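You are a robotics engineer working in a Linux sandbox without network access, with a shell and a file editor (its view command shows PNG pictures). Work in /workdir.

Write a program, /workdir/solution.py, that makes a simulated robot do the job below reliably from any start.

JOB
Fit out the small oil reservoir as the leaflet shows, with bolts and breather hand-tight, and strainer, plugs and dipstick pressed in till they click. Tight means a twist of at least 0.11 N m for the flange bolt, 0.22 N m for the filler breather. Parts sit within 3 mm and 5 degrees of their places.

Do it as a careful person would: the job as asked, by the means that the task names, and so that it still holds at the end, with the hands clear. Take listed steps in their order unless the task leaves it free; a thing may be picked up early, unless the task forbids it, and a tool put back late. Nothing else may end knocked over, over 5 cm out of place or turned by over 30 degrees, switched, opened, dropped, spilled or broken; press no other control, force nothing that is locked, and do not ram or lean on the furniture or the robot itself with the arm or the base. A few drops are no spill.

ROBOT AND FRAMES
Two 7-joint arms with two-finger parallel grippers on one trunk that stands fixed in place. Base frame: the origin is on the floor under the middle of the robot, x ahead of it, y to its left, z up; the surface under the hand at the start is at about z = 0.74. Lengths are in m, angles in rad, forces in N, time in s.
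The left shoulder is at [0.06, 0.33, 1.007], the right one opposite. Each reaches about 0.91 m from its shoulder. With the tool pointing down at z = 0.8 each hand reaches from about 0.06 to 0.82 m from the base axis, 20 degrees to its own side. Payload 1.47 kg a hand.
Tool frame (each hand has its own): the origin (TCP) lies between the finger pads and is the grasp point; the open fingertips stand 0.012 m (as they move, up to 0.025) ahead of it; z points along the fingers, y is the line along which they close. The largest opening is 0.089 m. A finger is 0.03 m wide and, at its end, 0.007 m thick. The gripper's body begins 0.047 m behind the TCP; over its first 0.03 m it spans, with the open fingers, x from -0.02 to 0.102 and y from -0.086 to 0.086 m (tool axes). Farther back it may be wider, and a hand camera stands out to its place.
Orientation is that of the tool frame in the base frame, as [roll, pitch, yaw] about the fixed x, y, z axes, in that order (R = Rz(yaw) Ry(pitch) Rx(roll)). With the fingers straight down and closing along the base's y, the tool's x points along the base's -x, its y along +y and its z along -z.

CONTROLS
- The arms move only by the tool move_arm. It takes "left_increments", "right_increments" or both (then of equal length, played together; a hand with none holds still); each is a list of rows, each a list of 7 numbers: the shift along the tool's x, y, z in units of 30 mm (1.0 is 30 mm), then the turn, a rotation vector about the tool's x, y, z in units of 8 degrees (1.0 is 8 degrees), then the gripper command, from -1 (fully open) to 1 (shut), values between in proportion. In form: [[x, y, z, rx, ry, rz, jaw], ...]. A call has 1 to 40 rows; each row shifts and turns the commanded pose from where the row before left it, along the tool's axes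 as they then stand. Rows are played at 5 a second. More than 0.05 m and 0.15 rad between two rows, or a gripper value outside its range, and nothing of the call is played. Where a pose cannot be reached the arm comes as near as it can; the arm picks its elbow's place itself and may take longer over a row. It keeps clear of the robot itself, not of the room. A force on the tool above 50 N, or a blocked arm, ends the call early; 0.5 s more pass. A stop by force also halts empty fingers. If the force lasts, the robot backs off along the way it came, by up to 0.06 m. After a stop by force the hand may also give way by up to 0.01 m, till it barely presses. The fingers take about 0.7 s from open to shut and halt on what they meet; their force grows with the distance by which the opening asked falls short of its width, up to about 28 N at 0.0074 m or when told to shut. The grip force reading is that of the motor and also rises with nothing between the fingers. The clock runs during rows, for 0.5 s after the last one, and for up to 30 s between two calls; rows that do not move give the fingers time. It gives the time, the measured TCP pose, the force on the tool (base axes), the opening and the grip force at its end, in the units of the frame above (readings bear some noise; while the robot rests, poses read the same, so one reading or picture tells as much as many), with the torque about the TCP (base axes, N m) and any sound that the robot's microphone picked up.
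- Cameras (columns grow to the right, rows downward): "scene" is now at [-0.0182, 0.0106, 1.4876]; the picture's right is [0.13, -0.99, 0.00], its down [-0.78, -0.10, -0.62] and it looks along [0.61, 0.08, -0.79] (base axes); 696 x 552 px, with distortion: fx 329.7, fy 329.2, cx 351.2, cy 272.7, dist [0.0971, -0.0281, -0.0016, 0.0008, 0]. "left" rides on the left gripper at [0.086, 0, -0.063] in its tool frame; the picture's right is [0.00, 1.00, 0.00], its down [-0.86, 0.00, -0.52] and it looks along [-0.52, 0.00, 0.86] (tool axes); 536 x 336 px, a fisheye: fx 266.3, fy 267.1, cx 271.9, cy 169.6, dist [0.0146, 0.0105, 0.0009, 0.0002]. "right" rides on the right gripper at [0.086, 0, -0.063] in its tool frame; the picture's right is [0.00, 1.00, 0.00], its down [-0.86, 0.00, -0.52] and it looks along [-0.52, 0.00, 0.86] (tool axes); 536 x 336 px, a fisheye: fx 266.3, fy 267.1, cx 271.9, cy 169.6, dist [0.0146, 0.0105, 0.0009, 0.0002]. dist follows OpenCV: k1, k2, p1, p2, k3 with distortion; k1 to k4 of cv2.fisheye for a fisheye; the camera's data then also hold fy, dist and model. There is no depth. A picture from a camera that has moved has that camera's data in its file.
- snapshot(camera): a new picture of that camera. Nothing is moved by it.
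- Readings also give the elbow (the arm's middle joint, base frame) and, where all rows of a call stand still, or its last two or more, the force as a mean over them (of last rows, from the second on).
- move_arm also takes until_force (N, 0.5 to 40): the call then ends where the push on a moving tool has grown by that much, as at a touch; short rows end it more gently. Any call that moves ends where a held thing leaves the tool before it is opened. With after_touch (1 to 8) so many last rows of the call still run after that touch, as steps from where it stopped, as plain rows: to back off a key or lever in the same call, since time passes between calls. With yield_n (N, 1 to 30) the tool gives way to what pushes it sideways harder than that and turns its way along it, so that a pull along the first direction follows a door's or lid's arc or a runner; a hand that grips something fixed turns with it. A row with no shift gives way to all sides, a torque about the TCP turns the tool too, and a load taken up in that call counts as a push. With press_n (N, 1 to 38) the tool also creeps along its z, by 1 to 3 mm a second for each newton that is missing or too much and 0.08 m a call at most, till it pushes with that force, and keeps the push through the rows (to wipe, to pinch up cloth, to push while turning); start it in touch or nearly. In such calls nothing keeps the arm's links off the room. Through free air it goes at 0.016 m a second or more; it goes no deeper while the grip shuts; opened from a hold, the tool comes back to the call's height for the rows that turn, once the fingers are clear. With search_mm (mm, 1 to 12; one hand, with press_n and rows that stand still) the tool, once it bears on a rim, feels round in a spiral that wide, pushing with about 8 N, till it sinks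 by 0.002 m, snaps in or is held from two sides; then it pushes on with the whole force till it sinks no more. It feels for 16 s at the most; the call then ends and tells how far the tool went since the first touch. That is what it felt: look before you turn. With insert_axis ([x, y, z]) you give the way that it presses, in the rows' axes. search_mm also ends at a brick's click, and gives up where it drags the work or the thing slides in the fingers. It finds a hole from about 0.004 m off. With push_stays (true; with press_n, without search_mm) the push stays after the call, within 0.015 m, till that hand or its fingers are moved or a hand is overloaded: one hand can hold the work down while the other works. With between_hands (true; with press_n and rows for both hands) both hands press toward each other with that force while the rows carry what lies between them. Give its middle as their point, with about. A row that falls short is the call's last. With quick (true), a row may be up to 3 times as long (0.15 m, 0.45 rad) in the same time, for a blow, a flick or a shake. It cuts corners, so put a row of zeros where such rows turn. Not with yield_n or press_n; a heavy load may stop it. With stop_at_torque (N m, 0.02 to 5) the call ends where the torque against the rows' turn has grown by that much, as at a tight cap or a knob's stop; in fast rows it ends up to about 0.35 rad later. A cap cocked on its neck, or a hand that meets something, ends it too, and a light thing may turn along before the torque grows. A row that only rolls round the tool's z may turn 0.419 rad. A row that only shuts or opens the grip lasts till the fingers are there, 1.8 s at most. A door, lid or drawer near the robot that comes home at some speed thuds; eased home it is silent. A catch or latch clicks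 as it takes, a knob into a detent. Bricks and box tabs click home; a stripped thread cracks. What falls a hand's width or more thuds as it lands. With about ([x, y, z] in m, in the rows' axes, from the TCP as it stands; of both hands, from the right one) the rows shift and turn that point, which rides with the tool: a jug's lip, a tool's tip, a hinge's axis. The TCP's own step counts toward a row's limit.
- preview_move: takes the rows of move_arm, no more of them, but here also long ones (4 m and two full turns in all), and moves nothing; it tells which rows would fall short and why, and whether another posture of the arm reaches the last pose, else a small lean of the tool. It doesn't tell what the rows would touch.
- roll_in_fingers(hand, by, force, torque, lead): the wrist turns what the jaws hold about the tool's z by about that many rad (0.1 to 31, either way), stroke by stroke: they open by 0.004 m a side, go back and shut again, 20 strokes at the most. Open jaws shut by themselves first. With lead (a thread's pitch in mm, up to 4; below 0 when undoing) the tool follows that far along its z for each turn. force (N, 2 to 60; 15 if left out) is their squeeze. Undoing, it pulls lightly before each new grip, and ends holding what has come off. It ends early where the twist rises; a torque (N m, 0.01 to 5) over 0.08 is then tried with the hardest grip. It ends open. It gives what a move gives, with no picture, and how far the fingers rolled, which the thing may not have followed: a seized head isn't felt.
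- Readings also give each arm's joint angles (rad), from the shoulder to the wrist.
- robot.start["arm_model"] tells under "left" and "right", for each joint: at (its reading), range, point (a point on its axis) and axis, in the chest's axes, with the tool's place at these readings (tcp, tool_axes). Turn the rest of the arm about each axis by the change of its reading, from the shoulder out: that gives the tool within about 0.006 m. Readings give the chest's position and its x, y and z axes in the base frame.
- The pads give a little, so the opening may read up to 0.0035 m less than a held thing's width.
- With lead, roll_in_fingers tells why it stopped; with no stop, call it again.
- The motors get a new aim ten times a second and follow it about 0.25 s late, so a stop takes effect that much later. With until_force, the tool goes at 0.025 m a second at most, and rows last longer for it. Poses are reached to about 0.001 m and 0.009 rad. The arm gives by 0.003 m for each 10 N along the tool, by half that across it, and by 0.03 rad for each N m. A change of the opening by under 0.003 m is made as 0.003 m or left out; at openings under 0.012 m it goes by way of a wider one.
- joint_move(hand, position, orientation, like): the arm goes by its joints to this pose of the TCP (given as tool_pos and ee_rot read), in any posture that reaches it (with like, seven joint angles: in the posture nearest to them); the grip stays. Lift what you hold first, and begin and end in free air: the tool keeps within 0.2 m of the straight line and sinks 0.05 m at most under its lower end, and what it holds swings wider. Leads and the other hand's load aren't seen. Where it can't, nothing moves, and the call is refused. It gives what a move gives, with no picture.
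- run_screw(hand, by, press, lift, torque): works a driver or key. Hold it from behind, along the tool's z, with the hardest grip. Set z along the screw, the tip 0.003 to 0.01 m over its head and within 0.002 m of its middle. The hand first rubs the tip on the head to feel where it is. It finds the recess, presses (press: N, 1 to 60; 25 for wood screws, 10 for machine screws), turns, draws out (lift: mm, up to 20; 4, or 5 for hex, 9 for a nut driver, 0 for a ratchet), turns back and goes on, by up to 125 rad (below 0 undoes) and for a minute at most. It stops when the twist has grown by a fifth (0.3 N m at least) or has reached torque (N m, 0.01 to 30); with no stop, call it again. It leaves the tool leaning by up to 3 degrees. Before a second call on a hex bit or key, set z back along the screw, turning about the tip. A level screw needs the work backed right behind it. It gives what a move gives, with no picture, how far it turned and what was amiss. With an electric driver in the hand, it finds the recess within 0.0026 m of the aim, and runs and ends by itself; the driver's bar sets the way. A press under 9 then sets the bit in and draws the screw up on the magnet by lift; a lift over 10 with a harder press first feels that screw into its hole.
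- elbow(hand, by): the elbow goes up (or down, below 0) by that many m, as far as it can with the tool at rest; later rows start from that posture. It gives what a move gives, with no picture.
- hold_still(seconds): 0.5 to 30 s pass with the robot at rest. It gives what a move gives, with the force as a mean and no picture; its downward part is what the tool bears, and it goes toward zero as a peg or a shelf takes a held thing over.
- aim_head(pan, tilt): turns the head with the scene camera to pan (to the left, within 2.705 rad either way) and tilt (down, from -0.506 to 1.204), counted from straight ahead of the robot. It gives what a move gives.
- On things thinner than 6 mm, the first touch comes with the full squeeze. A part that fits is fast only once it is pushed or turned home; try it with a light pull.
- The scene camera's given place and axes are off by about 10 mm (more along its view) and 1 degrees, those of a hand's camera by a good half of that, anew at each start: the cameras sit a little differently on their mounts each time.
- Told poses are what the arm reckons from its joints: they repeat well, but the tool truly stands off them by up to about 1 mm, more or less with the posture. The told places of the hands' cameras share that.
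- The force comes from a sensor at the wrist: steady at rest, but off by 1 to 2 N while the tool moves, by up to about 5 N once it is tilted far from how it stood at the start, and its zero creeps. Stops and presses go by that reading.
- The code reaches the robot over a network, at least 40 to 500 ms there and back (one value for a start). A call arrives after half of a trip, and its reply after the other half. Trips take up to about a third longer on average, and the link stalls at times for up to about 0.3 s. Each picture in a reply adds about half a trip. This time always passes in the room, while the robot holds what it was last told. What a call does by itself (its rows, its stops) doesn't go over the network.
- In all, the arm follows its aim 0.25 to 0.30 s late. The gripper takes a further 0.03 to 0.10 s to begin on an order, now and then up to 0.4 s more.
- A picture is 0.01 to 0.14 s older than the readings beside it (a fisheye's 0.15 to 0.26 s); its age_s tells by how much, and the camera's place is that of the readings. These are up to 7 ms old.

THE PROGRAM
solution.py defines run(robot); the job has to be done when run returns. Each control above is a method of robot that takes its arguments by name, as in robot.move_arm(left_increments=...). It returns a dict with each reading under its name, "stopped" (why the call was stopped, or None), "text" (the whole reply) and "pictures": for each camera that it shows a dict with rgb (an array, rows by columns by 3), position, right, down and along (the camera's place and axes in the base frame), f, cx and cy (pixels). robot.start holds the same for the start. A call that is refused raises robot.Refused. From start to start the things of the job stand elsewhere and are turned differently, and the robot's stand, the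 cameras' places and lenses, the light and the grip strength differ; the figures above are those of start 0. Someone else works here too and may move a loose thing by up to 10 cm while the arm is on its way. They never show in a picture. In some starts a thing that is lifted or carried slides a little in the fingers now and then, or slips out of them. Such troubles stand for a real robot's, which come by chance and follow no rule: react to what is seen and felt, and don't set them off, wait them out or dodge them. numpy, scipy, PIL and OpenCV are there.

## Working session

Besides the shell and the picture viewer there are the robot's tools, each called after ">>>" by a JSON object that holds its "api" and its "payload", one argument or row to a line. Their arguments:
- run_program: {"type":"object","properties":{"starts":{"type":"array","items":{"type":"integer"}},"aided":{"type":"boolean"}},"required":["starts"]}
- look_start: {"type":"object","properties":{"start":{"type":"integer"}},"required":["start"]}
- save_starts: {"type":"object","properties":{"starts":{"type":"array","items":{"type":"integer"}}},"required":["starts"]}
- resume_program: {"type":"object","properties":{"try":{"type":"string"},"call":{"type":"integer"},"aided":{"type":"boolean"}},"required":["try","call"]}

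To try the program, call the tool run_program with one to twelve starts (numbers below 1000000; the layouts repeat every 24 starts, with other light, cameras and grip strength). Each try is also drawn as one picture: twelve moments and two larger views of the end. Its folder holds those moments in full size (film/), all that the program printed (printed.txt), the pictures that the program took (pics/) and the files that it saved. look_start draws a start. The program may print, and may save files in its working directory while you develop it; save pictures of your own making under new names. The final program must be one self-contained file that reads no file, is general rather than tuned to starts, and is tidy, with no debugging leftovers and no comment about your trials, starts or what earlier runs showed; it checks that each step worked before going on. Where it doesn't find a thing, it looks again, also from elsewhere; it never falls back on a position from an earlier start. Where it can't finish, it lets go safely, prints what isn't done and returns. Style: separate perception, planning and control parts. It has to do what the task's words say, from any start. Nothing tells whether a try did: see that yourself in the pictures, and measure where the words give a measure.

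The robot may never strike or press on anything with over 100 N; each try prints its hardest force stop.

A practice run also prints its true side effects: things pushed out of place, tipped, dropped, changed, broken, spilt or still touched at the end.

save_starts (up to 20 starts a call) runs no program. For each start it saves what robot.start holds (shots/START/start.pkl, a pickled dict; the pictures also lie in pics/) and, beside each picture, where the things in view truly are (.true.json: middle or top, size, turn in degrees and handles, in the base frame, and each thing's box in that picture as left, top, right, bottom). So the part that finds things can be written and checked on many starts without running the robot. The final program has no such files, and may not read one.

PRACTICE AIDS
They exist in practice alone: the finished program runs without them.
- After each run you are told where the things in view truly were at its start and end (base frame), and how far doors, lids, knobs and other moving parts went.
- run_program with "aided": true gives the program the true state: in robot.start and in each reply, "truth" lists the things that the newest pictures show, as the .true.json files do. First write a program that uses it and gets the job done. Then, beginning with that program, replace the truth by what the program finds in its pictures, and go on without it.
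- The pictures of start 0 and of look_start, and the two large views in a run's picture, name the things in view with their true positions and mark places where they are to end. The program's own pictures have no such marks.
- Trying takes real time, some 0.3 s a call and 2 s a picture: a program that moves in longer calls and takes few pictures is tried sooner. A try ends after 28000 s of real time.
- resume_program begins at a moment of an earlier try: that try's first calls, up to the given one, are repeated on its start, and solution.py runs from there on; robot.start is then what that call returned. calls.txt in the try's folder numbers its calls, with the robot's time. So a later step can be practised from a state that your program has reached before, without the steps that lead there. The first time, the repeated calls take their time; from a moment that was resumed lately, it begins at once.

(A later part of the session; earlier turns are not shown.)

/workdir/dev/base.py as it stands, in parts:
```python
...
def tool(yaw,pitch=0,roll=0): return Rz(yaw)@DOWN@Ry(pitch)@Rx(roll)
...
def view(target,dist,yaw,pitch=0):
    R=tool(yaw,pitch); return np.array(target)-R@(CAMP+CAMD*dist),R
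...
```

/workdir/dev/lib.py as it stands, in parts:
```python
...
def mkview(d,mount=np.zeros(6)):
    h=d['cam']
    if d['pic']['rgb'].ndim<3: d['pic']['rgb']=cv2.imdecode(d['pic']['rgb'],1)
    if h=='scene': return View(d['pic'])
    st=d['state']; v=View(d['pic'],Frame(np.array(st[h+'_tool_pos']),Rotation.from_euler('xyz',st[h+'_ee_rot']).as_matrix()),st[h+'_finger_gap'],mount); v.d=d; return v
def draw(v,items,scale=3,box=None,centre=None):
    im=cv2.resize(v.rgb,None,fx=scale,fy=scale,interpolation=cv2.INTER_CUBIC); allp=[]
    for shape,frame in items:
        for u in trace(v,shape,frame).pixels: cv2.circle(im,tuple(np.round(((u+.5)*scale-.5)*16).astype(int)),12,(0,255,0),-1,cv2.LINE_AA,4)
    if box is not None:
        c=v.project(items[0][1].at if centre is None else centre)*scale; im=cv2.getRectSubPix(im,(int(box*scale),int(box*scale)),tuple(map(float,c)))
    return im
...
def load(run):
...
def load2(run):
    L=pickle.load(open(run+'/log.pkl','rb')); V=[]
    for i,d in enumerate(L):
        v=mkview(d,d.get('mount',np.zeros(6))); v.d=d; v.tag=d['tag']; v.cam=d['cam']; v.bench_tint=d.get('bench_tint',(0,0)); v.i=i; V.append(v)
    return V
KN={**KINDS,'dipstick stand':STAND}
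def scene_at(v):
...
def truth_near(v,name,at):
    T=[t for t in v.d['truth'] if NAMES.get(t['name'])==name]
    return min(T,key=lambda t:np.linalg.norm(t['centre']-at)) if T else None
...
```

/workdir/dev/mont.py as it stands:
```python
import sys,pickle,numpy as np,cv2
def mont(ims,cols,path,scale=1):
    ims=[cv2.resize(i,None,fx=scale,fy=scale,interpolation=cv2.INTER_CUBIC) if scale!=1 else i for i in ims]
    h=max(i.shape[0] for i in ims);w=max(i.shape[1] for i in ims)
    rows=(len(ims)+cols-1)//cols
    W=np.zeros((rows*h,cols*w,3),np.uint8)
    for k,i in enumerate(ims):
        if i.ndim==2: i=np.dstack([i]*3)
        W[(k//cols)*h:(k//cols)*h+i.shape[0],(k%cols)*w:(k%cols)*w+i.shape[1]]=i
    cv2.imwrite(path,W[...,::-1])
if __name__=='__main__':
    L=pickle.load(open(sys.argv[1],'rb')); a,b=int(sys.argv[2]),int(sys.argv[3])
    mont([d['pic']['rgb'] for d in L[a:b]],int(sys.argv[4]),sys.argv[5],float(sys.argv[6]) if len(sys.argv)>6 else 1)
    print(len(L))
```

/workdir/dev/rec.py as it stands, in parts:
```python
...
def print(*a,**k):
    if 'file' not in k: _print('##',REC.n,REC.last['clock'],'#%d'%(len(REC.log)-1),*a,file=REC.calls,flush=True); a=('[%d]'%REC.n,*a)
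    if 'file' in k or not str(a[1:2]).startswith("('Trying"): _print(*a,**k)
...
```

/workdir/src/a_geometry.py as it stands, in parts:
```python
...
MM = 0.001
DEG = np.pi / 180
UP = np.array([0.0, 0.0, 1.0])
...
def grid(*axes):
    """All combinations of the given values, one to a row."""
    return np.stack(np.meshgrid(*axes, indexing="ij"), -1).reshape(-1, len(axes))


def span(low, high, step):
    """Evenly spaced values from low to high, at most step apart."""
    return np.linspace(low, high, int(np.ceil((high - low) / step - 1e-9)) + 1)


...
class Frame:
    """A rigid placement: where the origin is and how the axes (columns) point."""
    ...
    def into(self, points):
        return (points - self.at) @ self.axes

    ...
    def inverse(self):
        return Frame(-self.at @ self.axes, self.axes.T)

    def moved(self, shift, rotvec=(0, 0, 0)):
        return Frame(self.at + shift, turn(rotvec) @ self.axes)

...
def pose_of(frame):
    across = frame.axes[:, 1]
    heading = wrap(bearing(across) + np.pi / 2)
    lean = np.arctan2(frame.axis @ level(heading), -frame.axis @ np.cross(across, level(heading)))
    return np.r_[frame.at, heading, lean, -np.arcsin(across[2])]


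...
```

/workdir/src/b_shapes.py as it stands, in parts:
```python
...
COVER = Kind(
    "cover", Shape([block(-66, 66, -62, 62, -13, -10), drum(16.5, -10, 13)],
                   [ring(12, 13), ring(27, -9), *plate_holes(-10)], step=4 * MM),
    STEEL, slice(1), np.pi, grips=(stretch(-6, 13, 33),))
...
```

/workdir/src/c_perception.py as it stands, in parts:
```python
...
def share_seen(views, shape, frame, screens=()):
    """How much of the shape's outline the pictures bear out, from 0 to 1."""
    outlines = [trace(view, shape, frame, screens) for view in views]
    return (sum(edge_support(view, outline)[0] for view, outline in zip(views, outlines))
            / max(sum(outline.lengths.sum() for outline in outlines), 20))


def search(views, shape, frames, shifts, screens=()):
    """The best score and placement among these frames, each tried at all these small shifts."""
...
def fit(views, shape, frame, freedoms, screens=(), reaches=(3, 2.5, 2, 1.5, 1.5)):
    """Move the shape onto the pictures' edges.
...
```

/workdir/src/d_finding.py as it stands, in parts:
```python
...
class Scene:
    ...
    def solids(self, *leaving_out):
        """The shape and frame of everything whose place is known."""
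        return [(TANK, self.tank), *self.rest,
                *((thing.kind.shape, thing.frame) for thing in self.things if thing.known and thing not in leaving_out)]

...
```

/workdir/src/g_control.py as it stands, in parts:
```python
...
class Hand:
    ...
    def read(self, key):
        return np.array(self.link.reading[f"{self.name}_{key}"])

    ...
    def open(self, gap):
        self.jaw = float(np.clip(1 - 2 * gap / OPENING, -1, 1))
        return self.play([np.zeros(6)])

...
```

```bash
cd /workdir && cat src/c_perception.py && cat dev/lib.py
```

```text
# ======================================================================================
# Perception
# ======================================================================================

CHANCE_EDGE = 0.25      # an outline with less support than this speaks against a placement
ROUGH_RADIUS = 22       # in pixels, to which a thing's picture is shrunk to find out how it rests
CLIPPED = 248           # the level from which a colour channel may be overexposed


class View:
    """One picture, with the camera's place and the things that stand in the camera's way."""
    BINS = 8

    def __init__(self, picture, tool=None, gap=OPENING, mount=np.zeros(6), bench_tint=(0, 0)):
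        self.rgb, self.lens, self.tool, self.bench_tint = picture["rgb"], picture, tool, bench_tint
        axes = np.c_[picture["right"], picture["down"], picture["along"]]
        self.told = Frame(np.array(picture["position"], float), Rotation.from_matrix(axes).as_matrix())
        self.fingers = [] if tool is None else [(fingers(round(gap / MM)), tool)]
        self.size = np.array(self.rgb.shape[1::-1])
        self.image = cv2.GaussianBlur(np.log(self.rgb.astype(np.float32) + 24), (0, 0), 0.6)
        self.likenesses = {}
        self.tank = None        # where this view alone shows the reservoir
        self.mount(mount)

    def mount(self, error):
        """Correct the camera's told place by a shift and a turn in its own axes."""
        self.camera = self.told @ Frame(error[:3], turn(error[3:]))
        self.silhouettes = {}

    def shrunk(self, scale):
        """The same view with fewer pixels: fine texture is gone, and edges are met from further off."""
        lens = self.lens
        view = View({**lens, "rgb": cv2.resize(self.rgb, None, fx=scale, fy=scale, interpolation=cv2.INTER_AREA),
                     **{key: lens[key] * scale for key in ("f", "fy")},
                     **{key: (lens[key] + 0.5) * scale - 0.5 for key in ("cx", "cy")}})
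        view.camera, view.fingers = self.camera, self.fingers
        return view

    def pixel_at(self, point):
        """The size of a pixel at this point."""
        return np.linalg.norm(self.camera.at - point) / self.lens["f"]

    def project(self, points):
        x, y, z = np.moveaxis(self.camera.into(points), -1, 0)
        k = self.lens["dist"]
        if len(k) == 4:
            off_axis = np.hypot(x, y) + 1e-12
            angle = np.arctan2(off_axis, z)
            scale = angle * np.polyval([*k[::-1], 1], angle ** 2) / off_axis
            u, v = x * scale, y * scale
        else:
            x, y = np.clip([x, y] / np.maximum(z, 1e-3), -1.6, 1.6)
            r2 = x * x + y * y
            scale = 1 + r2 * (k[0] + r2 * (k[1] + r2 * k[4]))
            u = x * scale + 2 * k[2] * x * y + k[3] * (r2 + 2 * x * x)
            v = y * scale + 2 * k[3] * x * y + k[2] * (r2 + 2 * y * y)
        return np.stack([self.lens["f"] * u + self.lens["cx"], self.lens["fy"] * v + self.lens["cy"]], -1)

    def in_picture(self, pixels):
        centred = np.abs(pixels - (self.size - 1) / 2)
        return (centred < self.size / 2 - 4).all(-1) & (centred.sum(-1) < 0.448 * self.size.sum())

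    def silhouette(self, shape, frame):
        """The pixels that this thing covers."""
        if (shape, frame) not in self.silhouettes:
            mask = np.zeros(self.size[::-1], np.uint8)
            for faces in (frame.out(faces) for solid in shape.solids for faces in solid.faces()):
                ahead = (self.camera.into(faces)[..., 2] > 0).any(1)
                for face in np.round(self.project(faces[ahead]).clip(-4000, 4000)).astype(np.int32):
                    cv2.fillPoly(mask, [face], 1)
            self.silhouettes[shape, frame] = mask
        return self.silhouettes[shape, frame]

    def shows(self, points, screens=()):
        """The points' pixels, and which are in plain view; `screens` are (shape, frame) pairs."""
        pixels = self.project(points)
        shown = self.in_picture(pixels)
        u, v = np.where(shown[:, None], pixels + 0.5, 0).astype(int).T
        for shape, frame in [*self.fingers, *screens]:
            behind = shown & (self.silhouette(shape, frame)[v, u] > 0)
            if behind.any():
                shown[behind] = ~shape.hides(frame.into(points[behind]), frame.into(self.camera.at))
        return pixels, shown

    def sample(self, image, pixels):
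        pixels = pixels.astype(np.float32)
        return cv2.remap(image, pixels[..., 0], pixels[..., 1], cv2.INTER_LINEAR, borderMode=cv2.BORDER_REPLICATE)

    @cached_property
    def tints(self):
        """Each pixel's colour regardless of brightness: red against blue, and both against green.

        Where glare on the wood overexposes green or red, they are made up from the other channels.
        """
        red, green, blue = np.moveaxis(cv2.GaussianBlur(np.log(self.rgb.astype(np.float32) + 8), (0, 0), 0.7), 2, 0)
        red_lead, green_lead = np.float32([[0.5, 0.5], [0.5, -0.5]]) @ np.float32(self.bench_tint)
        top = np.log(CLIPPED + 8)
        green = np.where((green > top) & (blue < top - 0.1), np.maximum(green, blue + green_lead), green)
        red = np.where(red > top, np.maximum(red, green + red_lead + 0.65 * (green - blue - green_lead)), red)
        return np.dstack([red - blue, red + blue - 2 * green])

    def likeness(self, tint):
        """How much each pixel differs from the bench in the way of this tint, from 0 to 1."""
        if tint not in self.likenesses:
            axes = np.array([tint, [-tint[1], tint[0]]]) / np.dot(tint, tint)
            along, across = np.moveaxis((self.tints - self.bench_tint) @ axes.T, 2, 0)
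            self.likenesses[tint] = np.float32((along / 0.8).clip(0, 1) * (3 - along).clip(0, 1)
                                               * np.exp(-(across / (0.12 + 0.25 * along.clip(0))) ** 2))
        return self.likenesses[tint]

    @cached_property
    def edges(self):
        """For each of BINS directions, how clear an edge across it is at each pixel (0 to 1)."""
        gx, gy = (cv2.Sobel(self.image, -1, *order, scale=1 / 8) for order in ((1, 0), (0, 1)))
        slopes = [np.sqrt(((np.cos(a) * gx + np.sin(a) * gy) ** 2).mean(2), dtype=np.float32)
                  for a in np.arange(self.BINS) * np.pi / self.BINS]
        clear = [np.maximum(slope - 0.9 * slopes[i - self.BINS // 2] - 0.008, 0) for i, slope in enumerate(slopes)]
        return np.array([cv2.GaussianBlur(c / (c + 0.025), (0, 0), 0.7) for c in clear])


@dataclass
class Trace:
    """A shape's outline as it should show in one view."""
    points: np.ndarray      # base frame
    pixels: np.ndarray
    normals: np.ndarray     # in the picture, across the edge
    lengths: np.ndarray     # pixels of edge that each point stands for
    slopes: np.ndarray      # pixels for each metre of shift, (n, 2, 3)


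def trace(view, shape, frame, screens=()):
    points, directions, lengths = shape.outline(frame.into(view.camera.at))
    points, directions = frame.out(points), directions @ frame.axes.T
    pixels, shown = view.shows(points, screens)
    points, directions, lengths, pixels = points[shown], directions[shown], lengths[shown], pixels[shown]
    slopes = (view.project(points[:, None] + 1e-5 * np.eye(3)) - pixels[:, None]).transpose(0, 2, 1) / 1e-5
    along = (slopes @ directions[..., None])[..., 0]
    return Trace(points, pixels, unit(along[:, ::-1] * [1, -1]), lengths * np.linalg.norm(along, axis=1), slopes)


def edge_support(view, outline, shifts=np.zeros((1, 3))):
    """For each shift of the shape, the pixels of its outline that lie on a clear edge."""
    moved = outline.pixels[..., None] + outline.slopes @ shifts.T
    u, v = (np.clip(moved[:, i] + 0.5, 0, view.size[i] - 1).astype(np.int32) for i in (0, 1))
    bins = np.round(bearing(outline.normals) * view.BINS / np.pi).astype(int) % view.BINS
    return outline.lengths @ view.edges[bins[:, None], v, u]


def share_seen(views, shape, frame, screens=()):
    """How much of the shape's outline the pictures bear out, from 0 to 1."""
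    outlines = [trace(view, shape, frame, screens) for view in views]
    return (sum(edge_support(view, outline)[0] for view, outline in zip(views, outlines))
            / max(sum(outline.lengths.sum() for outline in outlines), 20))


def search(views, shape, frames, shifts, screens=()):
    """The best score and placement among these frames, each tried at all these small shifts."""
    scores = np.zeros((len(frames), len(shifts)))
    for i, frame in enumerate(frames):
        for view in views:
            outline = trace(view, shape, frame, screens)
            scores[i] += edge_support(view, outline, shifts) - CHANCE_EDGE * outline.lengths.sum()
    i, j = np.unravel_index(scores.argmax(), scores.shape)
    return scores[i, j], frames[i].moved(shifts[j])


def edge_offsets(view, outline, reach):
    """How far the picture's edge lies from each outline point, and how much to trust that."""
    steps = np.arange(-reach - 1, reach + 1.01, 0.5)
    across = outline.pixels[:, None] + steps[:, None] * outline.normals[:, None]
    along = (outline.normals[:, ::-1] * [1, -1])[:, None]
    profile = sum(view.sample(view.image, across + k * along) for k in (-1, 0, 1)) / 3
    slope = np.sqrt(((profile[:, 2:] - profile[:, :-2]) ** 2).mean(2))
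    before, here, after, steps = slope[:, :-2], slope[:, 1:-1], slope[:, 2:], steps[2:-2]
    merit = np.where((here >= before) & (here >= after), here / (here + 0.05), 0)
    pick = (merit / (1 + 0.5 * (steps / reach) ** 2)).argmax(1)
    before, here, after, merit = (a[np.arange(len(pick)), pick] for a in (before, here, after, merit))
    offsets = steps[pick] + 0.25 * (before - after) / np.minimum(before - 2 * here + after, -1e-6)
    return offsets, np.where(here > 0.015, merit, 0) * np.minimum(outline.lengths, 3)


def fit(views, shape, frame, freedoms, screens=(), reaches=(3, 2.5, 2, 1.5, 1.5)):
    """Move the shape onto the pictures' edges.

    Each row of `freedoms` is a shift and a turn (base axes) that it is about as likely to be off by.
    """
    total = np.zeros(len(freedoms))
    for reach in reaches:
        rows, offsets, weights = [], [], []
        for view in views:
            outline = trace(view, shape, frame, screens)
            if len(outline.points) > 5:
                pull = (outline.normals[:, None] @ outline.slopes)[:, 0]
                rows.append(np.c_[pull, np.cross(outline.points - frame.at, pull)] @ freedoms.T)
                found = edge_offsets(view, outline, reach)
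                offsets.append(found[0])
                weights.append(found[1])
        if not rows:
            break
        rows, offsets, weights = np.vstack(rows), np.concatenate(offsets), np.concatenate(weights)
        step = np.zeros(len(freedoms))
        for _ in range(4):
            trust = 0.3 * weights / (1 + ((offsets - rows @ step) / (0.4 * reach)) ** 2)
            step = np.linalg.solve((rows.T * trust) @ rows + np.eye(len(step)), rows.T @ (trust * offsets) - total)
        total += step
        frame = frame.moved(*np.split(step @ freedoms, 2))
    return frame


def find_tank(view, bench):
    """The reservoir's rough place in the scene picture: a bright flange round a dark opening."""
    step = 2 * MM
    x, y = np.meshgrid(span(-0.08, 0.08, step), span(-0.13, 0.13, step), indexing="ij")
    pattern = np.where((np.abs(x) < 0.066) & (np.abs(y) < 0.062), 1.0, 0.3) * (np.hypot(x, y) > 0.042)
    xs, ys = span(0.2, 0.95, step), span(-0.5, 0.5, step)
    plane = grid(xs, ys, [bench + BENCH_BELOW_FLANGE]).reshape(len(xs), len(ys), 3)
    blue = view.sample(view.rgb[..., 2].astype(np.float32), view.project(plane))
    match = cv2.matchTemplate(blue, pattern.astype(np.float32), cv2.TM_CCOEFF_NORMED)
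    i, j = np.unravel_index(np.argmax(match), match.shape)
    return Frame(plane[i + len(x) // 2, j + x.shape[1] // 2]), match[i, j]


def tank_in_view(view, guess, reach):
    """The reservoir's place as this one view alone shows it, and the share of its edges found."""
    tiles, ray = grid(*[span(-reach, reach, 0.02)] * 2, [0]), unit(guess.at - view.camera.at)
    frames = [guess.moved(tile, UP * yaw * DEG) for tile in tiles for yaw in span(-6, 6, 2)]
    shifts = grid(*[span(-0.011, 0.011, 2 * MM)] * 2, span(-0.016, 0.016, 4 * MM)) @ np.array([[1, 0, 0], [0, 1, 0], ray])
    frame = search([view], TANK, frames, shifts)[1]
    frame = fit([view], TANK, frame, np.diag([0.01] * 3 + [0.002, 0.002, 0.02]), reaches=(6, 5, 4))
    frame = fit([view], TANK, frame, np.diag([0.01] * 3 + [0.02] * 3))
    return frame, share_seen([view], TANK, frame)


def calibrate(views, guess, height_doubt):
    """The camera's mounting error and the reservoir's place that best explain these views of it."""
    points = TANK.samples[0][::8]
    seen = [view.project(view.tank.out(points)) for view in views]
    doubts = np.array([0.005] * 3 + [0.012] * 3 + [0.05, 0.05, height_doubt, 0.2])
    views = [copy(view) for view in views]

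    def misfit(x):
        tank = Frame(guess.at + x[6:9], about_z(x[9]))
        for view in views:
            view.mount(x[:6])
        errors = [(view.project(tank.out(points)) - pixels).ravel() for view, pixels in zip(views, seen)]
        return np.r_[np.concatenate(errors) * 0.4, x / doubts]

    best = least_squares(misfit, np.zeros(10), x_scale=1e-3).x
    return best[:6], Frame(guess.at + best[6:9], about_z(best[9]))
import sys,glob,pickle,time,json
sys.path.insert(0,'/workdir/dev')
from mont import mont
for _f in sorted(glob.glob('/workdir/src/*.py')): exec(compile(open(_f).read(),_f,'exec'))
np.set_printoptions(precision=4,suppress=True,linewidth=200)
def mkview(d,mount=np.zeros(6)):
    h=d['cam']
    if d['pic']['rgb'].ndim<3: d['pic']['rgb']=cv2.imdecode(d['pic']['rgb'],1)
    if h=='scene': return View(d['pic'])
    st=d['state']; v=View(d['pic'],Frame(np.array(st[h+'_tool_pos']),Rotation.from_euler('xyz',st[h+'_ee_rot']).as_matrix()),st[h+'_finger_gap'],mount); v.d=d; return v
def draw(v,items,scale=3,box=None,centre=None):
    im=cv2.resize(v.rgb,None,fx=scale,fy=scale,interpolation=cv2.INTER_CUBIC); allp=[]
    for shape,frame in items:
        for u in trace(v,shape,frame).pixels: cv2.circle(im,tuple(np.round(((u+.5)*scale-.5)*16).astype(int)),12,(0,255,0),-1,cv2.LINE_AA,4)
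    if box is not None:
        c=v.project(items[0][1].at if centre is None else centre)*scale; im=cv2.getRectSubPix(im,(int(box*scale),int(box*scale)),tuple(map(float,c)))
    return im
NAMES={'suction strainer':'strainer','cork gasket':'gasket','cover plate':'cover','flange bolt':'bolt','filler screen':'screen','filler breather':'breather','blue port plug':'blue plug','red port plug':'red plug','dipstick':'dipstick','dipstick stand':'stand','bolt holder':'holder','gasket rest':'rest','leaflet':'leaflet'}
def true_frame(t):
    n=NAMES[t['name']]; R=about_z((t['yaw']+(90 if n in('gasket','cover') else 0))*DEG)
    if t.get('tilt'): R=R@turn([0,t['tilt']*DEG,0])
    return Frame(np.array(t['centre'],float),R)
def load(run):
    L=pickle.load(open(run+'/log.pkl','rb'))
    V=[]
    for d in L:
        v=mkview(d,L[0][d['cam']][0] if d['cam']!='scene' else np.zeros(6)); v.d=d; v.tag=d['tag']; v.cam=d['cam']; V.append(v)
    tanks={h:Frame(L[0][h][1],about_z(L[0][h][2])) for h in('left','right')}
    for h in tanks:
        bt=bench_tint([v for v in V if v.cam==h and v.tag=='tank'],tanks[h])
        for v in V:
            if v.cam==h: v.bench_tint=bt
    return V,tanks
def closes(run):
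    V,tanks=load(run); G={}
    for v in V:
        if v.tag.startswith('close'): G.setdefault(v.tag,[]).append(v)
    for tag,vs in G.items():
        w=tag.split(); n=' '.join(w[1:-2]); c=np.array(list(map(float,w[-2:])))
        T=[t for t in vs[-1].d['truth'] if NAMES.get(t['name'])==n]
        if not T: continue
        t=min(T,key=lambda t:np.linalg.norm(t['centre'][:2]-c))
        if np.linalg.norm(t['centre'][:2]-c)<.01: yield n,t,vs,tanks[vs[0].cam]
RUNS=sorted(glob.glob('/workdir/runs/016_*'))
KINDS={'strainer':STRAINER,'gasket':GASKET,'cover':COVER,'bolt':BOLT,'screen':SCREEN,'breather':BREATHER,'blue plug':BLUE_PLUG,'red plug':RED_PLUG,'dipstick':DIPSTICK,'stand':STAND,'holder':HOLDER,'rest':REST,'leaflet':LEAFLET}
SHAPES={k:v.shape for k,v in KINDS.items()}
def layout(s):
    """a Scene filled from the truth of a saved start"""
    st=pickle.load(open(f'/workdir/shots/{s}/start.pkl','rb')); T={}
    for f in glob.glob(f'/workdir/shots/{s}/pics/*.true.json'):
        for t in json.load(open(f))['things']: T[t['name'],tuple(t['centre'])]=t
    for r in RUNS:
        if int(r.split('start')[1])%24==s:
            L=pickle.load(open(r+'/log.pkl','rb')); T={}
            for d in L[:14]:
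                for t in d['truth']: T[t['name'],tuple(np.round(t['centre'],2)) if 'bolt' in t['name'] else 0]=t
    T=list(T.values()); rough=find_tank(View(st['pictures']['scene']),.74)[0].at
    h=[np.array(t['centre'])+[.12,.295,.125] for t in T if t['name']=='bolt holder'][0]
    at=h if np.linalg.norm(h-rough)<.03 else np.r_[np.round((rough[0]-.02)/.05)*.05+.02,np.round((rough[1]+.01)/.05)*.05-.01,.876]
    sc=Scene(Frame(at))
    for t in T:
        k=KINDS[NAMES[t['name']]]; free=[x for x in sc.all(k) if not x.known]
        if free: sc.record(free[0],true_frame(t))
    return st,sc
def load2(run):
    L=pickle.load(open(run+'/log.pkl','rb')); V=[]
    for i,d in enumerate(L):
        v=mkview(d,d.get('mount',np.zeros(6))); v.d=d; v.tag=d['tag']; v.cam=d['cam']; v.bench_tint=d.get('bench_tint',(0,0)); v.i=i; V.append(v)
    return V
KN={**KINDS,'dipstick stand':STAND}
def scene_at(v):
    sc=Scene(Frame(v.d['tank'][0],about_z(v.d['tank'][1]))); used=[]
    seats=[s for st in LEAFLET_STEPS for s in st]
    for n,at,ax,known in v.d['things']:
        t=[x for x in sc.all(KN[n]) if x.frame is None][0]; t.frame=Frame(at,ax); t.known=known
        for s in seats:
            if known and s.kind is t.kind and np.linalg.norm(sc.tank.out(s.home)-at)<.006: t.seat=s; t.done=True
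    if 'rest' in v.d and v.d['rest']: sc.rest=[(REST.shape,Frame(*v.d['rest']))]
    return sc
def truth_near(v,name,at):
    T=[t for t in v.d['truth'] if NAMES.get(t['name'])==name]
    return min(T,key=lambda t:np.linalg.norm(t['centre']-at)) if T else None
def note(*a,**k): pass
```

```bash
cd /workdir && cat > dev/mk50.py <<'EOF'
# collect the in-hand pictures of all recent runs
import glob,pickle
out=[]
for r in sorted(glob.glob('runs/02[5-9]_*')+glob.glob('runs/03*')):
    try: L=pickle.load(open(r+'/log.pkl','rb'))
    except Exception as e: print(r,'no log'); continue
    for i,d in enumerate(L):
        if 'held' in d and d['tag']!='gripped' and d.get('truth'): d['run']=r[5:]; d['i']=i; out.append(d)
for k in range(4): pickle.dump(out[k::4],open('tmp/inhand%d.pkl'%k,'wb'))
print(len(out))
EOF
python3 dev/mk50.py; ls -la tmp/inhand*; cat > dev/t50.py <<'EOF'
exec(open('dev/lib.py').read())
cv2.setNumThreads(1)
def fit2(kind, view, held, screens):
    across, still = view.tool.axes[:, 1], np.zeros(3)
    along = np.cross(across, UP); wide=kind.radius > 0.05
    shifts = grid(span(-2 * MM, 10 * MM, 0.5 * MM), [-3 * MM, 0, 3 * MM] if wide else [0]) @ np.array([-UP, along])
    frames=[(view.tool@held).moved(still,across*a*DEG) for a in ([0,-2,2,-4,4,-6,6] if wide else [0])]
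    frame = search([view], kind.shape, frames, shifts, screens)[1]
    freedoms = np.array([[*along * 0.7 * MM, *still], [*across * 0.5 * MM, *still], [*UP * 3 * MM, *still],
                         [*still, *across * 0.015], [*still, *frame.axis * 0.06]])
    frame = fit([view], kind.shape, frame, freedoms, screens)
    return view.tool.inverse() @ frame, share_seen([view], kind.shape, frame, screens)
R=[]
for k in range(4):
  for d in pickle.load(open('tmp/inhand%d.pkl'%k,'rb')):
    n=d['held'][0]
    if n not in sys.argv[1:]: continue
    v=mkview(d,d['mount']); v.bench_tint=d['bench_tint']; sc=scene_at(v); held=Frame(*d['held'][1:]); t=truth_near(v,n,v.tool.at)
    if t is None: continue
    o='%s #%d %s true tilt %s lean %d'%(d['run'],d['i'],n,t.get('tilt'),pose_of(v.tool)[4]/DEG)
    for f in (fit_in_hand,fit2):
        h,s=f(KN[n],v,held,sc.solids()); w=v.tool@h
        o+=' | err %s tilt %.1f share %.2f'%(np.round((w.at-t['centre'])@v.tool.axes*1e3,1),w.tilt/DEG,s)
    R.append(o)
print('\n'.join(sorted(R)))
EOF
OMP_NUM_THREADS=1 python3 dev/t50.py cover
```

```text
runs/025_start132 no log
runs/025_start142 no log
runs/026_start145 no log
runs/026_start147 no log
runs/026_start153 no log
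runs/026_start154 no log
runs/026_start155 no log
runs/027_start154 no log
373
-rw-r--r-- 1 agent agent 25551587 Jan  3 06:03 tmp/inhand0.pkl
-rw-r--r-- 1 agent agent 25483780 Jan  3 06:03 tmp/inhand1.pkl
-rw-r--r-- 1 agent agent 25290817 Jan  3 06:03 tmp/inhand2.pkl
-rw-r--r-- 1 agent agent 25270649 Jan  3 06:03 tmp/inhand3.pkl
025_start133 #34 cover true tilt 0 lean 0 | err [-0.3 -0.9 -0.8] tilt 0.2 share 0.49 | err [-0.3 -1.  -1.3] tilt 5.7 share 0.49
025_start134 #34 cover true tilt 0 lean 0 | err [-0.1 -0.5 -1.3] tilt 0.3 share 0.46 | err [-0.1 -0.4 -1.3] tilt 0.4 share 0.46
025_start135 #34 cover true tilt 0 lean 0 | err [-0.4 -0.  -1.3] tilt 0.1 share 0.54 | err [-0.1 -0.2  0.3] tilt 1.1 share 0.53
025_start136 #49 cover true tilt 0 lean 0 | err [-0.6  0.9 -0.6] tilt 0.2 share 0.51 | err [-0.6  0.9 -0.6] tilt 0.2 share 0.51
025_start137 #34 cover true tilt 0 lean 4 | err [-0.3 -0.9  0.3] tilt 0.7 share 0.44 | err [-0.3 -0.9  0.3] tilt 0.7 share 0.44
025_start138 #34 cover true tilt 1 lean -5 | err [ 0.1  1.2 -0.4] tilt 0.3 share 0.51 | err [ 0.1  1.2 -0.4] tilt 0.3 share 0.51
025_start139 #38 cover true tilt 1 lean 0 | err [-0.1 -0.4 -1.8] tilt 0.6 share 0.48 | err [-0.1 -0.4 -1.8] tilt 0.6 share 0.48
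025_start140 #34 cover true tilt 0 lean 0 | err [-0.1 -0.2 -1.4] tilt 0.3 share 0.50 | err [-0.1 -0.2 -1.4] tilt 0.3 share 0.50
025_start141 #40 cover true tilt 0 lean 0 | err [-0.2 -0.5 -0.5] tilt 0.4 share 0.57 | err [-0.2 -0.5 -0.5] tilt 0.4 share 0.57
025_start143 #37 cover true tilt 0 lean 0 | err [-0.   0.4 -1.3] tilt 0.7 share 0.46 | err [ 0.5  0.5 -1. ] tilt 2.5 share 0.45
026_start144 #34 cover true tilt 0 lean 0 | err [-0.8  0.2 -0.4] tilt 0.4 share 0.53 | err [-0.3  0.   0.9] tilt 0.9 share 0.52
026_start146 #34 cover true tilt 0 lean -4 | err [ 0.7 -0.1 -4.1] tilt 0.0 share 0.46 | err [-0.7  0.  -0.5] tilt 1.9 share 0.49
026_start146 #35 cover true tilt 0 lean -4 | err [-1.1 -0.4 -0. ] tilt 0.5 share 0.50 | err [-1.4 -0.3  0.2] tilt 1.8 share 0.47
026_start146 #36 cover true tilt 1 lean -4 | err [-0.4 -0.1 -1. ] tilt 0.5 share 0.57 | err [-0.4 -0.1 -1. ] tilt 0.5 share 0.57
026_start148 #34 cover true tilt 0 lean 0 | err [ 0.4 -0.1 -0.9] tilt 0.2 share 0.54 | err [ 0.4 -0.2 -0.9] tilt 0.1 share 0.54
026_start149 #34 cover true tilt 0 lean 0 | err [-0.2  0.6  0.4] tilt 0.7 share 0.42 | err [-0.8  0.6  1.7] tilt 6.4 share 0.43
026_start149 #35 cover true tilt 0 lean 0 | err [ 0.2  0.3 -2.2] tilt 0.3 share 0.56 | err [ 0.2  0.3 -2.2] tilt 0.4 share 0.56
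026_start149 #36 cover true tilt 0 lean 0 | err [ 0.7  0.6 -1.6] tilt 0.4 share 0.53 | err [ 0.7  0.5 -1.6] tilt 0.3 share 0.53
026_start149 #37 cover true tilt 0 lean 0 | err [ 0.4  1.  -1.8] tilt 0.4 share 0.57 | err [ 0.4  1.  -1.8] tilt 0.4 share 0.57
026_start150 #34 cover true tilt 0 lean 0 | err [ 1.  -0.  -1.1] tilt 0.4 share 0.52 | err [ 1.  -0.  -1.1] tilt 0.4 share 0.53
026_start151 #34 cover true tilt 0 lean 0 | err [-0.1 -0.4 -0.1] tilt 0.4 share 0.51 | err [-0.1 -0.4 -0.1] tilt 0.4 share 0.52
026_start152 #34 cover true tilt 0 lean 0 | err [ 0.6  0.5 -0.6] tilt 0.6 share 0.48 | err [ 1.2  0.4 -0.2] tilt 1.6 share 0.46
027_start132 #34 cover true tilt 0 lean 0 | err [ 0.2 -0.1 -0.9] tilt 0.5 share 0.55 | err [ 0.2 -0.1 -0.9] tilt 0.5 share 0.55
027_start145 #34 cover true tilt 0 lean 0 | err [ 3.5 -0.3 -2. ] tilt 0.8 share 0.32 | err [ 3.9 -0.6  2.3] tilt 6.2 share 0.32
027_start145 #35 cover true tilt 2 lean 0 | err [ 4.9 -0.5  1.8] tilt 0.3 share 0.35 | err [ 4.8 -0.3 -1.9] tilt 3.5 share 0.33
027_start145 #36 cover true tilt 2 lean 0 | err [ 5.5 -1.4  1.5] tilt 1.1 share 0.35 | err [ 4.8 -1.3  4.4] tilt 3.2 share 0.30
027_start145 #37 cover true tilt 4 lean 1 | err [ 5.5 -1.1  1.4] tilt 0.4 share 0.36 | err [ 5.1 -0.9  1.3] tilt 3.0 share 0.33
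027_start145 #38 cover true tilt 5 lean 2 | err [ 0.6 -0.5 -0.5] tilt 0.8 share 0.27 | err [ 0.6 -0.5 -0.5] tilt 0.9 share 0.27
027_start145 #39 cover true tilt 4 lean 2 | err [-2.2 -0.3  3.7] tilt 0.8 share 0.25 | err [ 1.3 -0.1 -1.9] tilt 5.7 share 0.26
027_start145 #40 cover true tilt 3 lean 2 | err [-1.8 -0.8  3. ] tilt 0.3 share 0.34 | err [-1.8 -0.8  3. ] tilt 0.4 share 0.34
027_start145 #48 cover true tilt 5 lean 0 | err [-0.6 -0.5  2.2] tilt 0.5 share 0.44 | err [ 0.  -0.5  0. ] tilt 3.4 share 0.49
027_start147 #43 cover true tilt 0 lean 0 | err [ 1.3  0.1 -1.2] tilt 0.2 share 0.44 | err [ 1.3  0.1 -1.2] tilt 0.2 share 0.44
027_start147 #44 cover true tilt 2 lean 0 | err [0.6 0.5 0.5] tilt 0.2 share 0.43 | err [ 0.7  0.4 -1. ] tilt 2.4 share 0.48
027_start153 #48 cover true tilt 1 lean 0 | err [-0.9  0.  -0.8] tilt 0.4 share 0.50 | err [-0.4 -0.   0.7] tilt 1.6 share 0.48
027_start155 #34 cover true tilt 0 lean 4 | err [-1.3 -0.1  0.2] tilt 0.4 share 0.52 | err [-1.3 -0.1  0.2] tilt 0.5 share 0.52
027_start156 #34 cover true tilt 0 lean 0 | err [-0.3  1.  -0.3] tilt 0.3 share 0.57 | err [-0.4  1.  -0.3] tilt 0.3 share 0.57
027_start161 #34 cover true tilt 0 lean 5 | err [-0.1 -0.4 -1.6] tilt 0.4 share 0.50 | err [-0.1 -0.4 -1.6] tilt 0.4 share 0.50
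```

```bash
cd /workdir && grep -n "cover" runs/027_start145/trace.txt | grep '##' | head -30; cat > tmp/v.py <<'EOF'
exec(open('dev/lib.py').read())
V=load2('runs/027_start145'); ims=[]
for i in (32,33,34,35):
    v=V[i]; t=truth_near(v,'cover',v.tool.at); print(i,v.tag,t['centre'],t['yaw'],t.get('tilt'),np.round(v.tool.into(np.array(t['centre']))*1e3,1),pose_of(v.tool)[3]/DEG, (v.tool@Frame(*v.d['held'][1:])).yaw/DEG if 'held' in v.d else '', v.d['held'][1]*1e3 if 'held' in v.d else '')
    ims.append(draw(v,[(COVER.shape,v.tool@Frame(*v.d['held'][1:]))] if 'held' in v.d else [],scale=1.5))
cv2.imwrite('tmp/a.png',np.vstack([np.hstack(ims[:2]),np.hstack(ims[2:])])[...,::-1])
EOF
OMP_NUM_THREADS=1 python3 tmp/v.py
```

```text
170:## 153 363.9 #31 measured cover 0.759 0.675
171:## 153 363.9 #31 plan cover right 0.0 0.054 False True 0.021 err [0.2, 0.1, 0.9] tilt 0/0
189:## 169 401.6 #34 in hand cover [2.4, -0.2, 0.8] [-0.0, -0.76, 0.1] 0.321 err [1.1, 3.3, 2.0] tilt 1/0
195:## 172 405.1 #35 in hand cover [0.5, -0.3, 3.8] [-0.0, -0.4, 0.11] 0.351 err [1.4, 4.7, -1.8] tilt 0/2
198:## 174 407.6 #36 in hand cover [0.79, -0.02, 0.35] [0.0, -0.87, -0.07] 0.351 err [0.8, 5.7, -1.4] tilt 1/2
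204:## 177 411.5 #37 in hand cover [0.63, -0.27, -0.42] [-0.01, -0.14, 0.15] 0.357 err [1.1, 5.5, -1.2] tilt 0/4
209:## 180 426.8 #38 in hand cover [-3.3, 0.7, -2.1] [0.04, -0.56, -0.94] 0.27 err [-0.3, 0.7, 0.6] tilt 1/5
212:## 182 429.5 #39 in hand cover [-3.1, -0.1, 3.1] [-0.01, 0.41, 0.21] 0.249 err [-1.2, -1.7, -3.8] tilt 1/4
218:## 185 433.2 #40 in hand cover [0.39, -0.1, -0.1] [0.01, -0.33, -0.16] 0.336 err [-1.4, -1.2, -3.1] tilt 0/3
229:## 193 454.6 #41 on seat cover 0.689 0.278 [-0.3, 1.3, -1.9] err [-1.0, -5.2, -7.3] tilt 0/5
234:## 197 463.3 #43 on seat cover 0.623 0.287 [-0.3, 0.1, -1.8] err [-1.0, -6.5, -7.3] tilt 0/5
235:## 197 463.3 #43 Trying again: the cover does not sit on its seat.
246:## 207 484.1 #45 measured cover 0.815 0.52
247:## 207 484.1 #45 plan cover right 0.0 0.053 False True 0.005 err [-0.3, 0.3, 1.2] tilt 0/5
262:## 220 511.5 #48 in hand cover [-0.1, 0.1, 3.2] [0.0, -0.31, -0.11] 0.44 err [-0.7, 0.0, -2.2] tilt 0/5
274:## 228 523.4 #49 on seat cover 0.776 0.559 [0.03, 0.59, 0.95] err [0.3, 1.0, 0.5] tilt 0/0
32  [0.433, 0.232, 0.753] -97.0 0 [-0.4 -0.3 69.1] 59.989504527095725  
33 gripped [0.433, 0.231, 0.753] -97.0 0 [-1.2  0.6 18.4] 60.10317083971599 173.11819604103735 [-0.0903 -0.0126 17.214 ]
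34  [0.57, -0.06, 0.912] -95.0 0 [-1.1  0.1 20. ] 67.20785811645469 -179.77701330439777 [-0.0903 -0.0126 17.214 ]
35  [0.569, -0.064, 0.901] -95.0 2 [-2.   0.1 20. ] 67.20829944418834 -179.8802892429566 [ 2.3145 -0.1631 17.9718]
```

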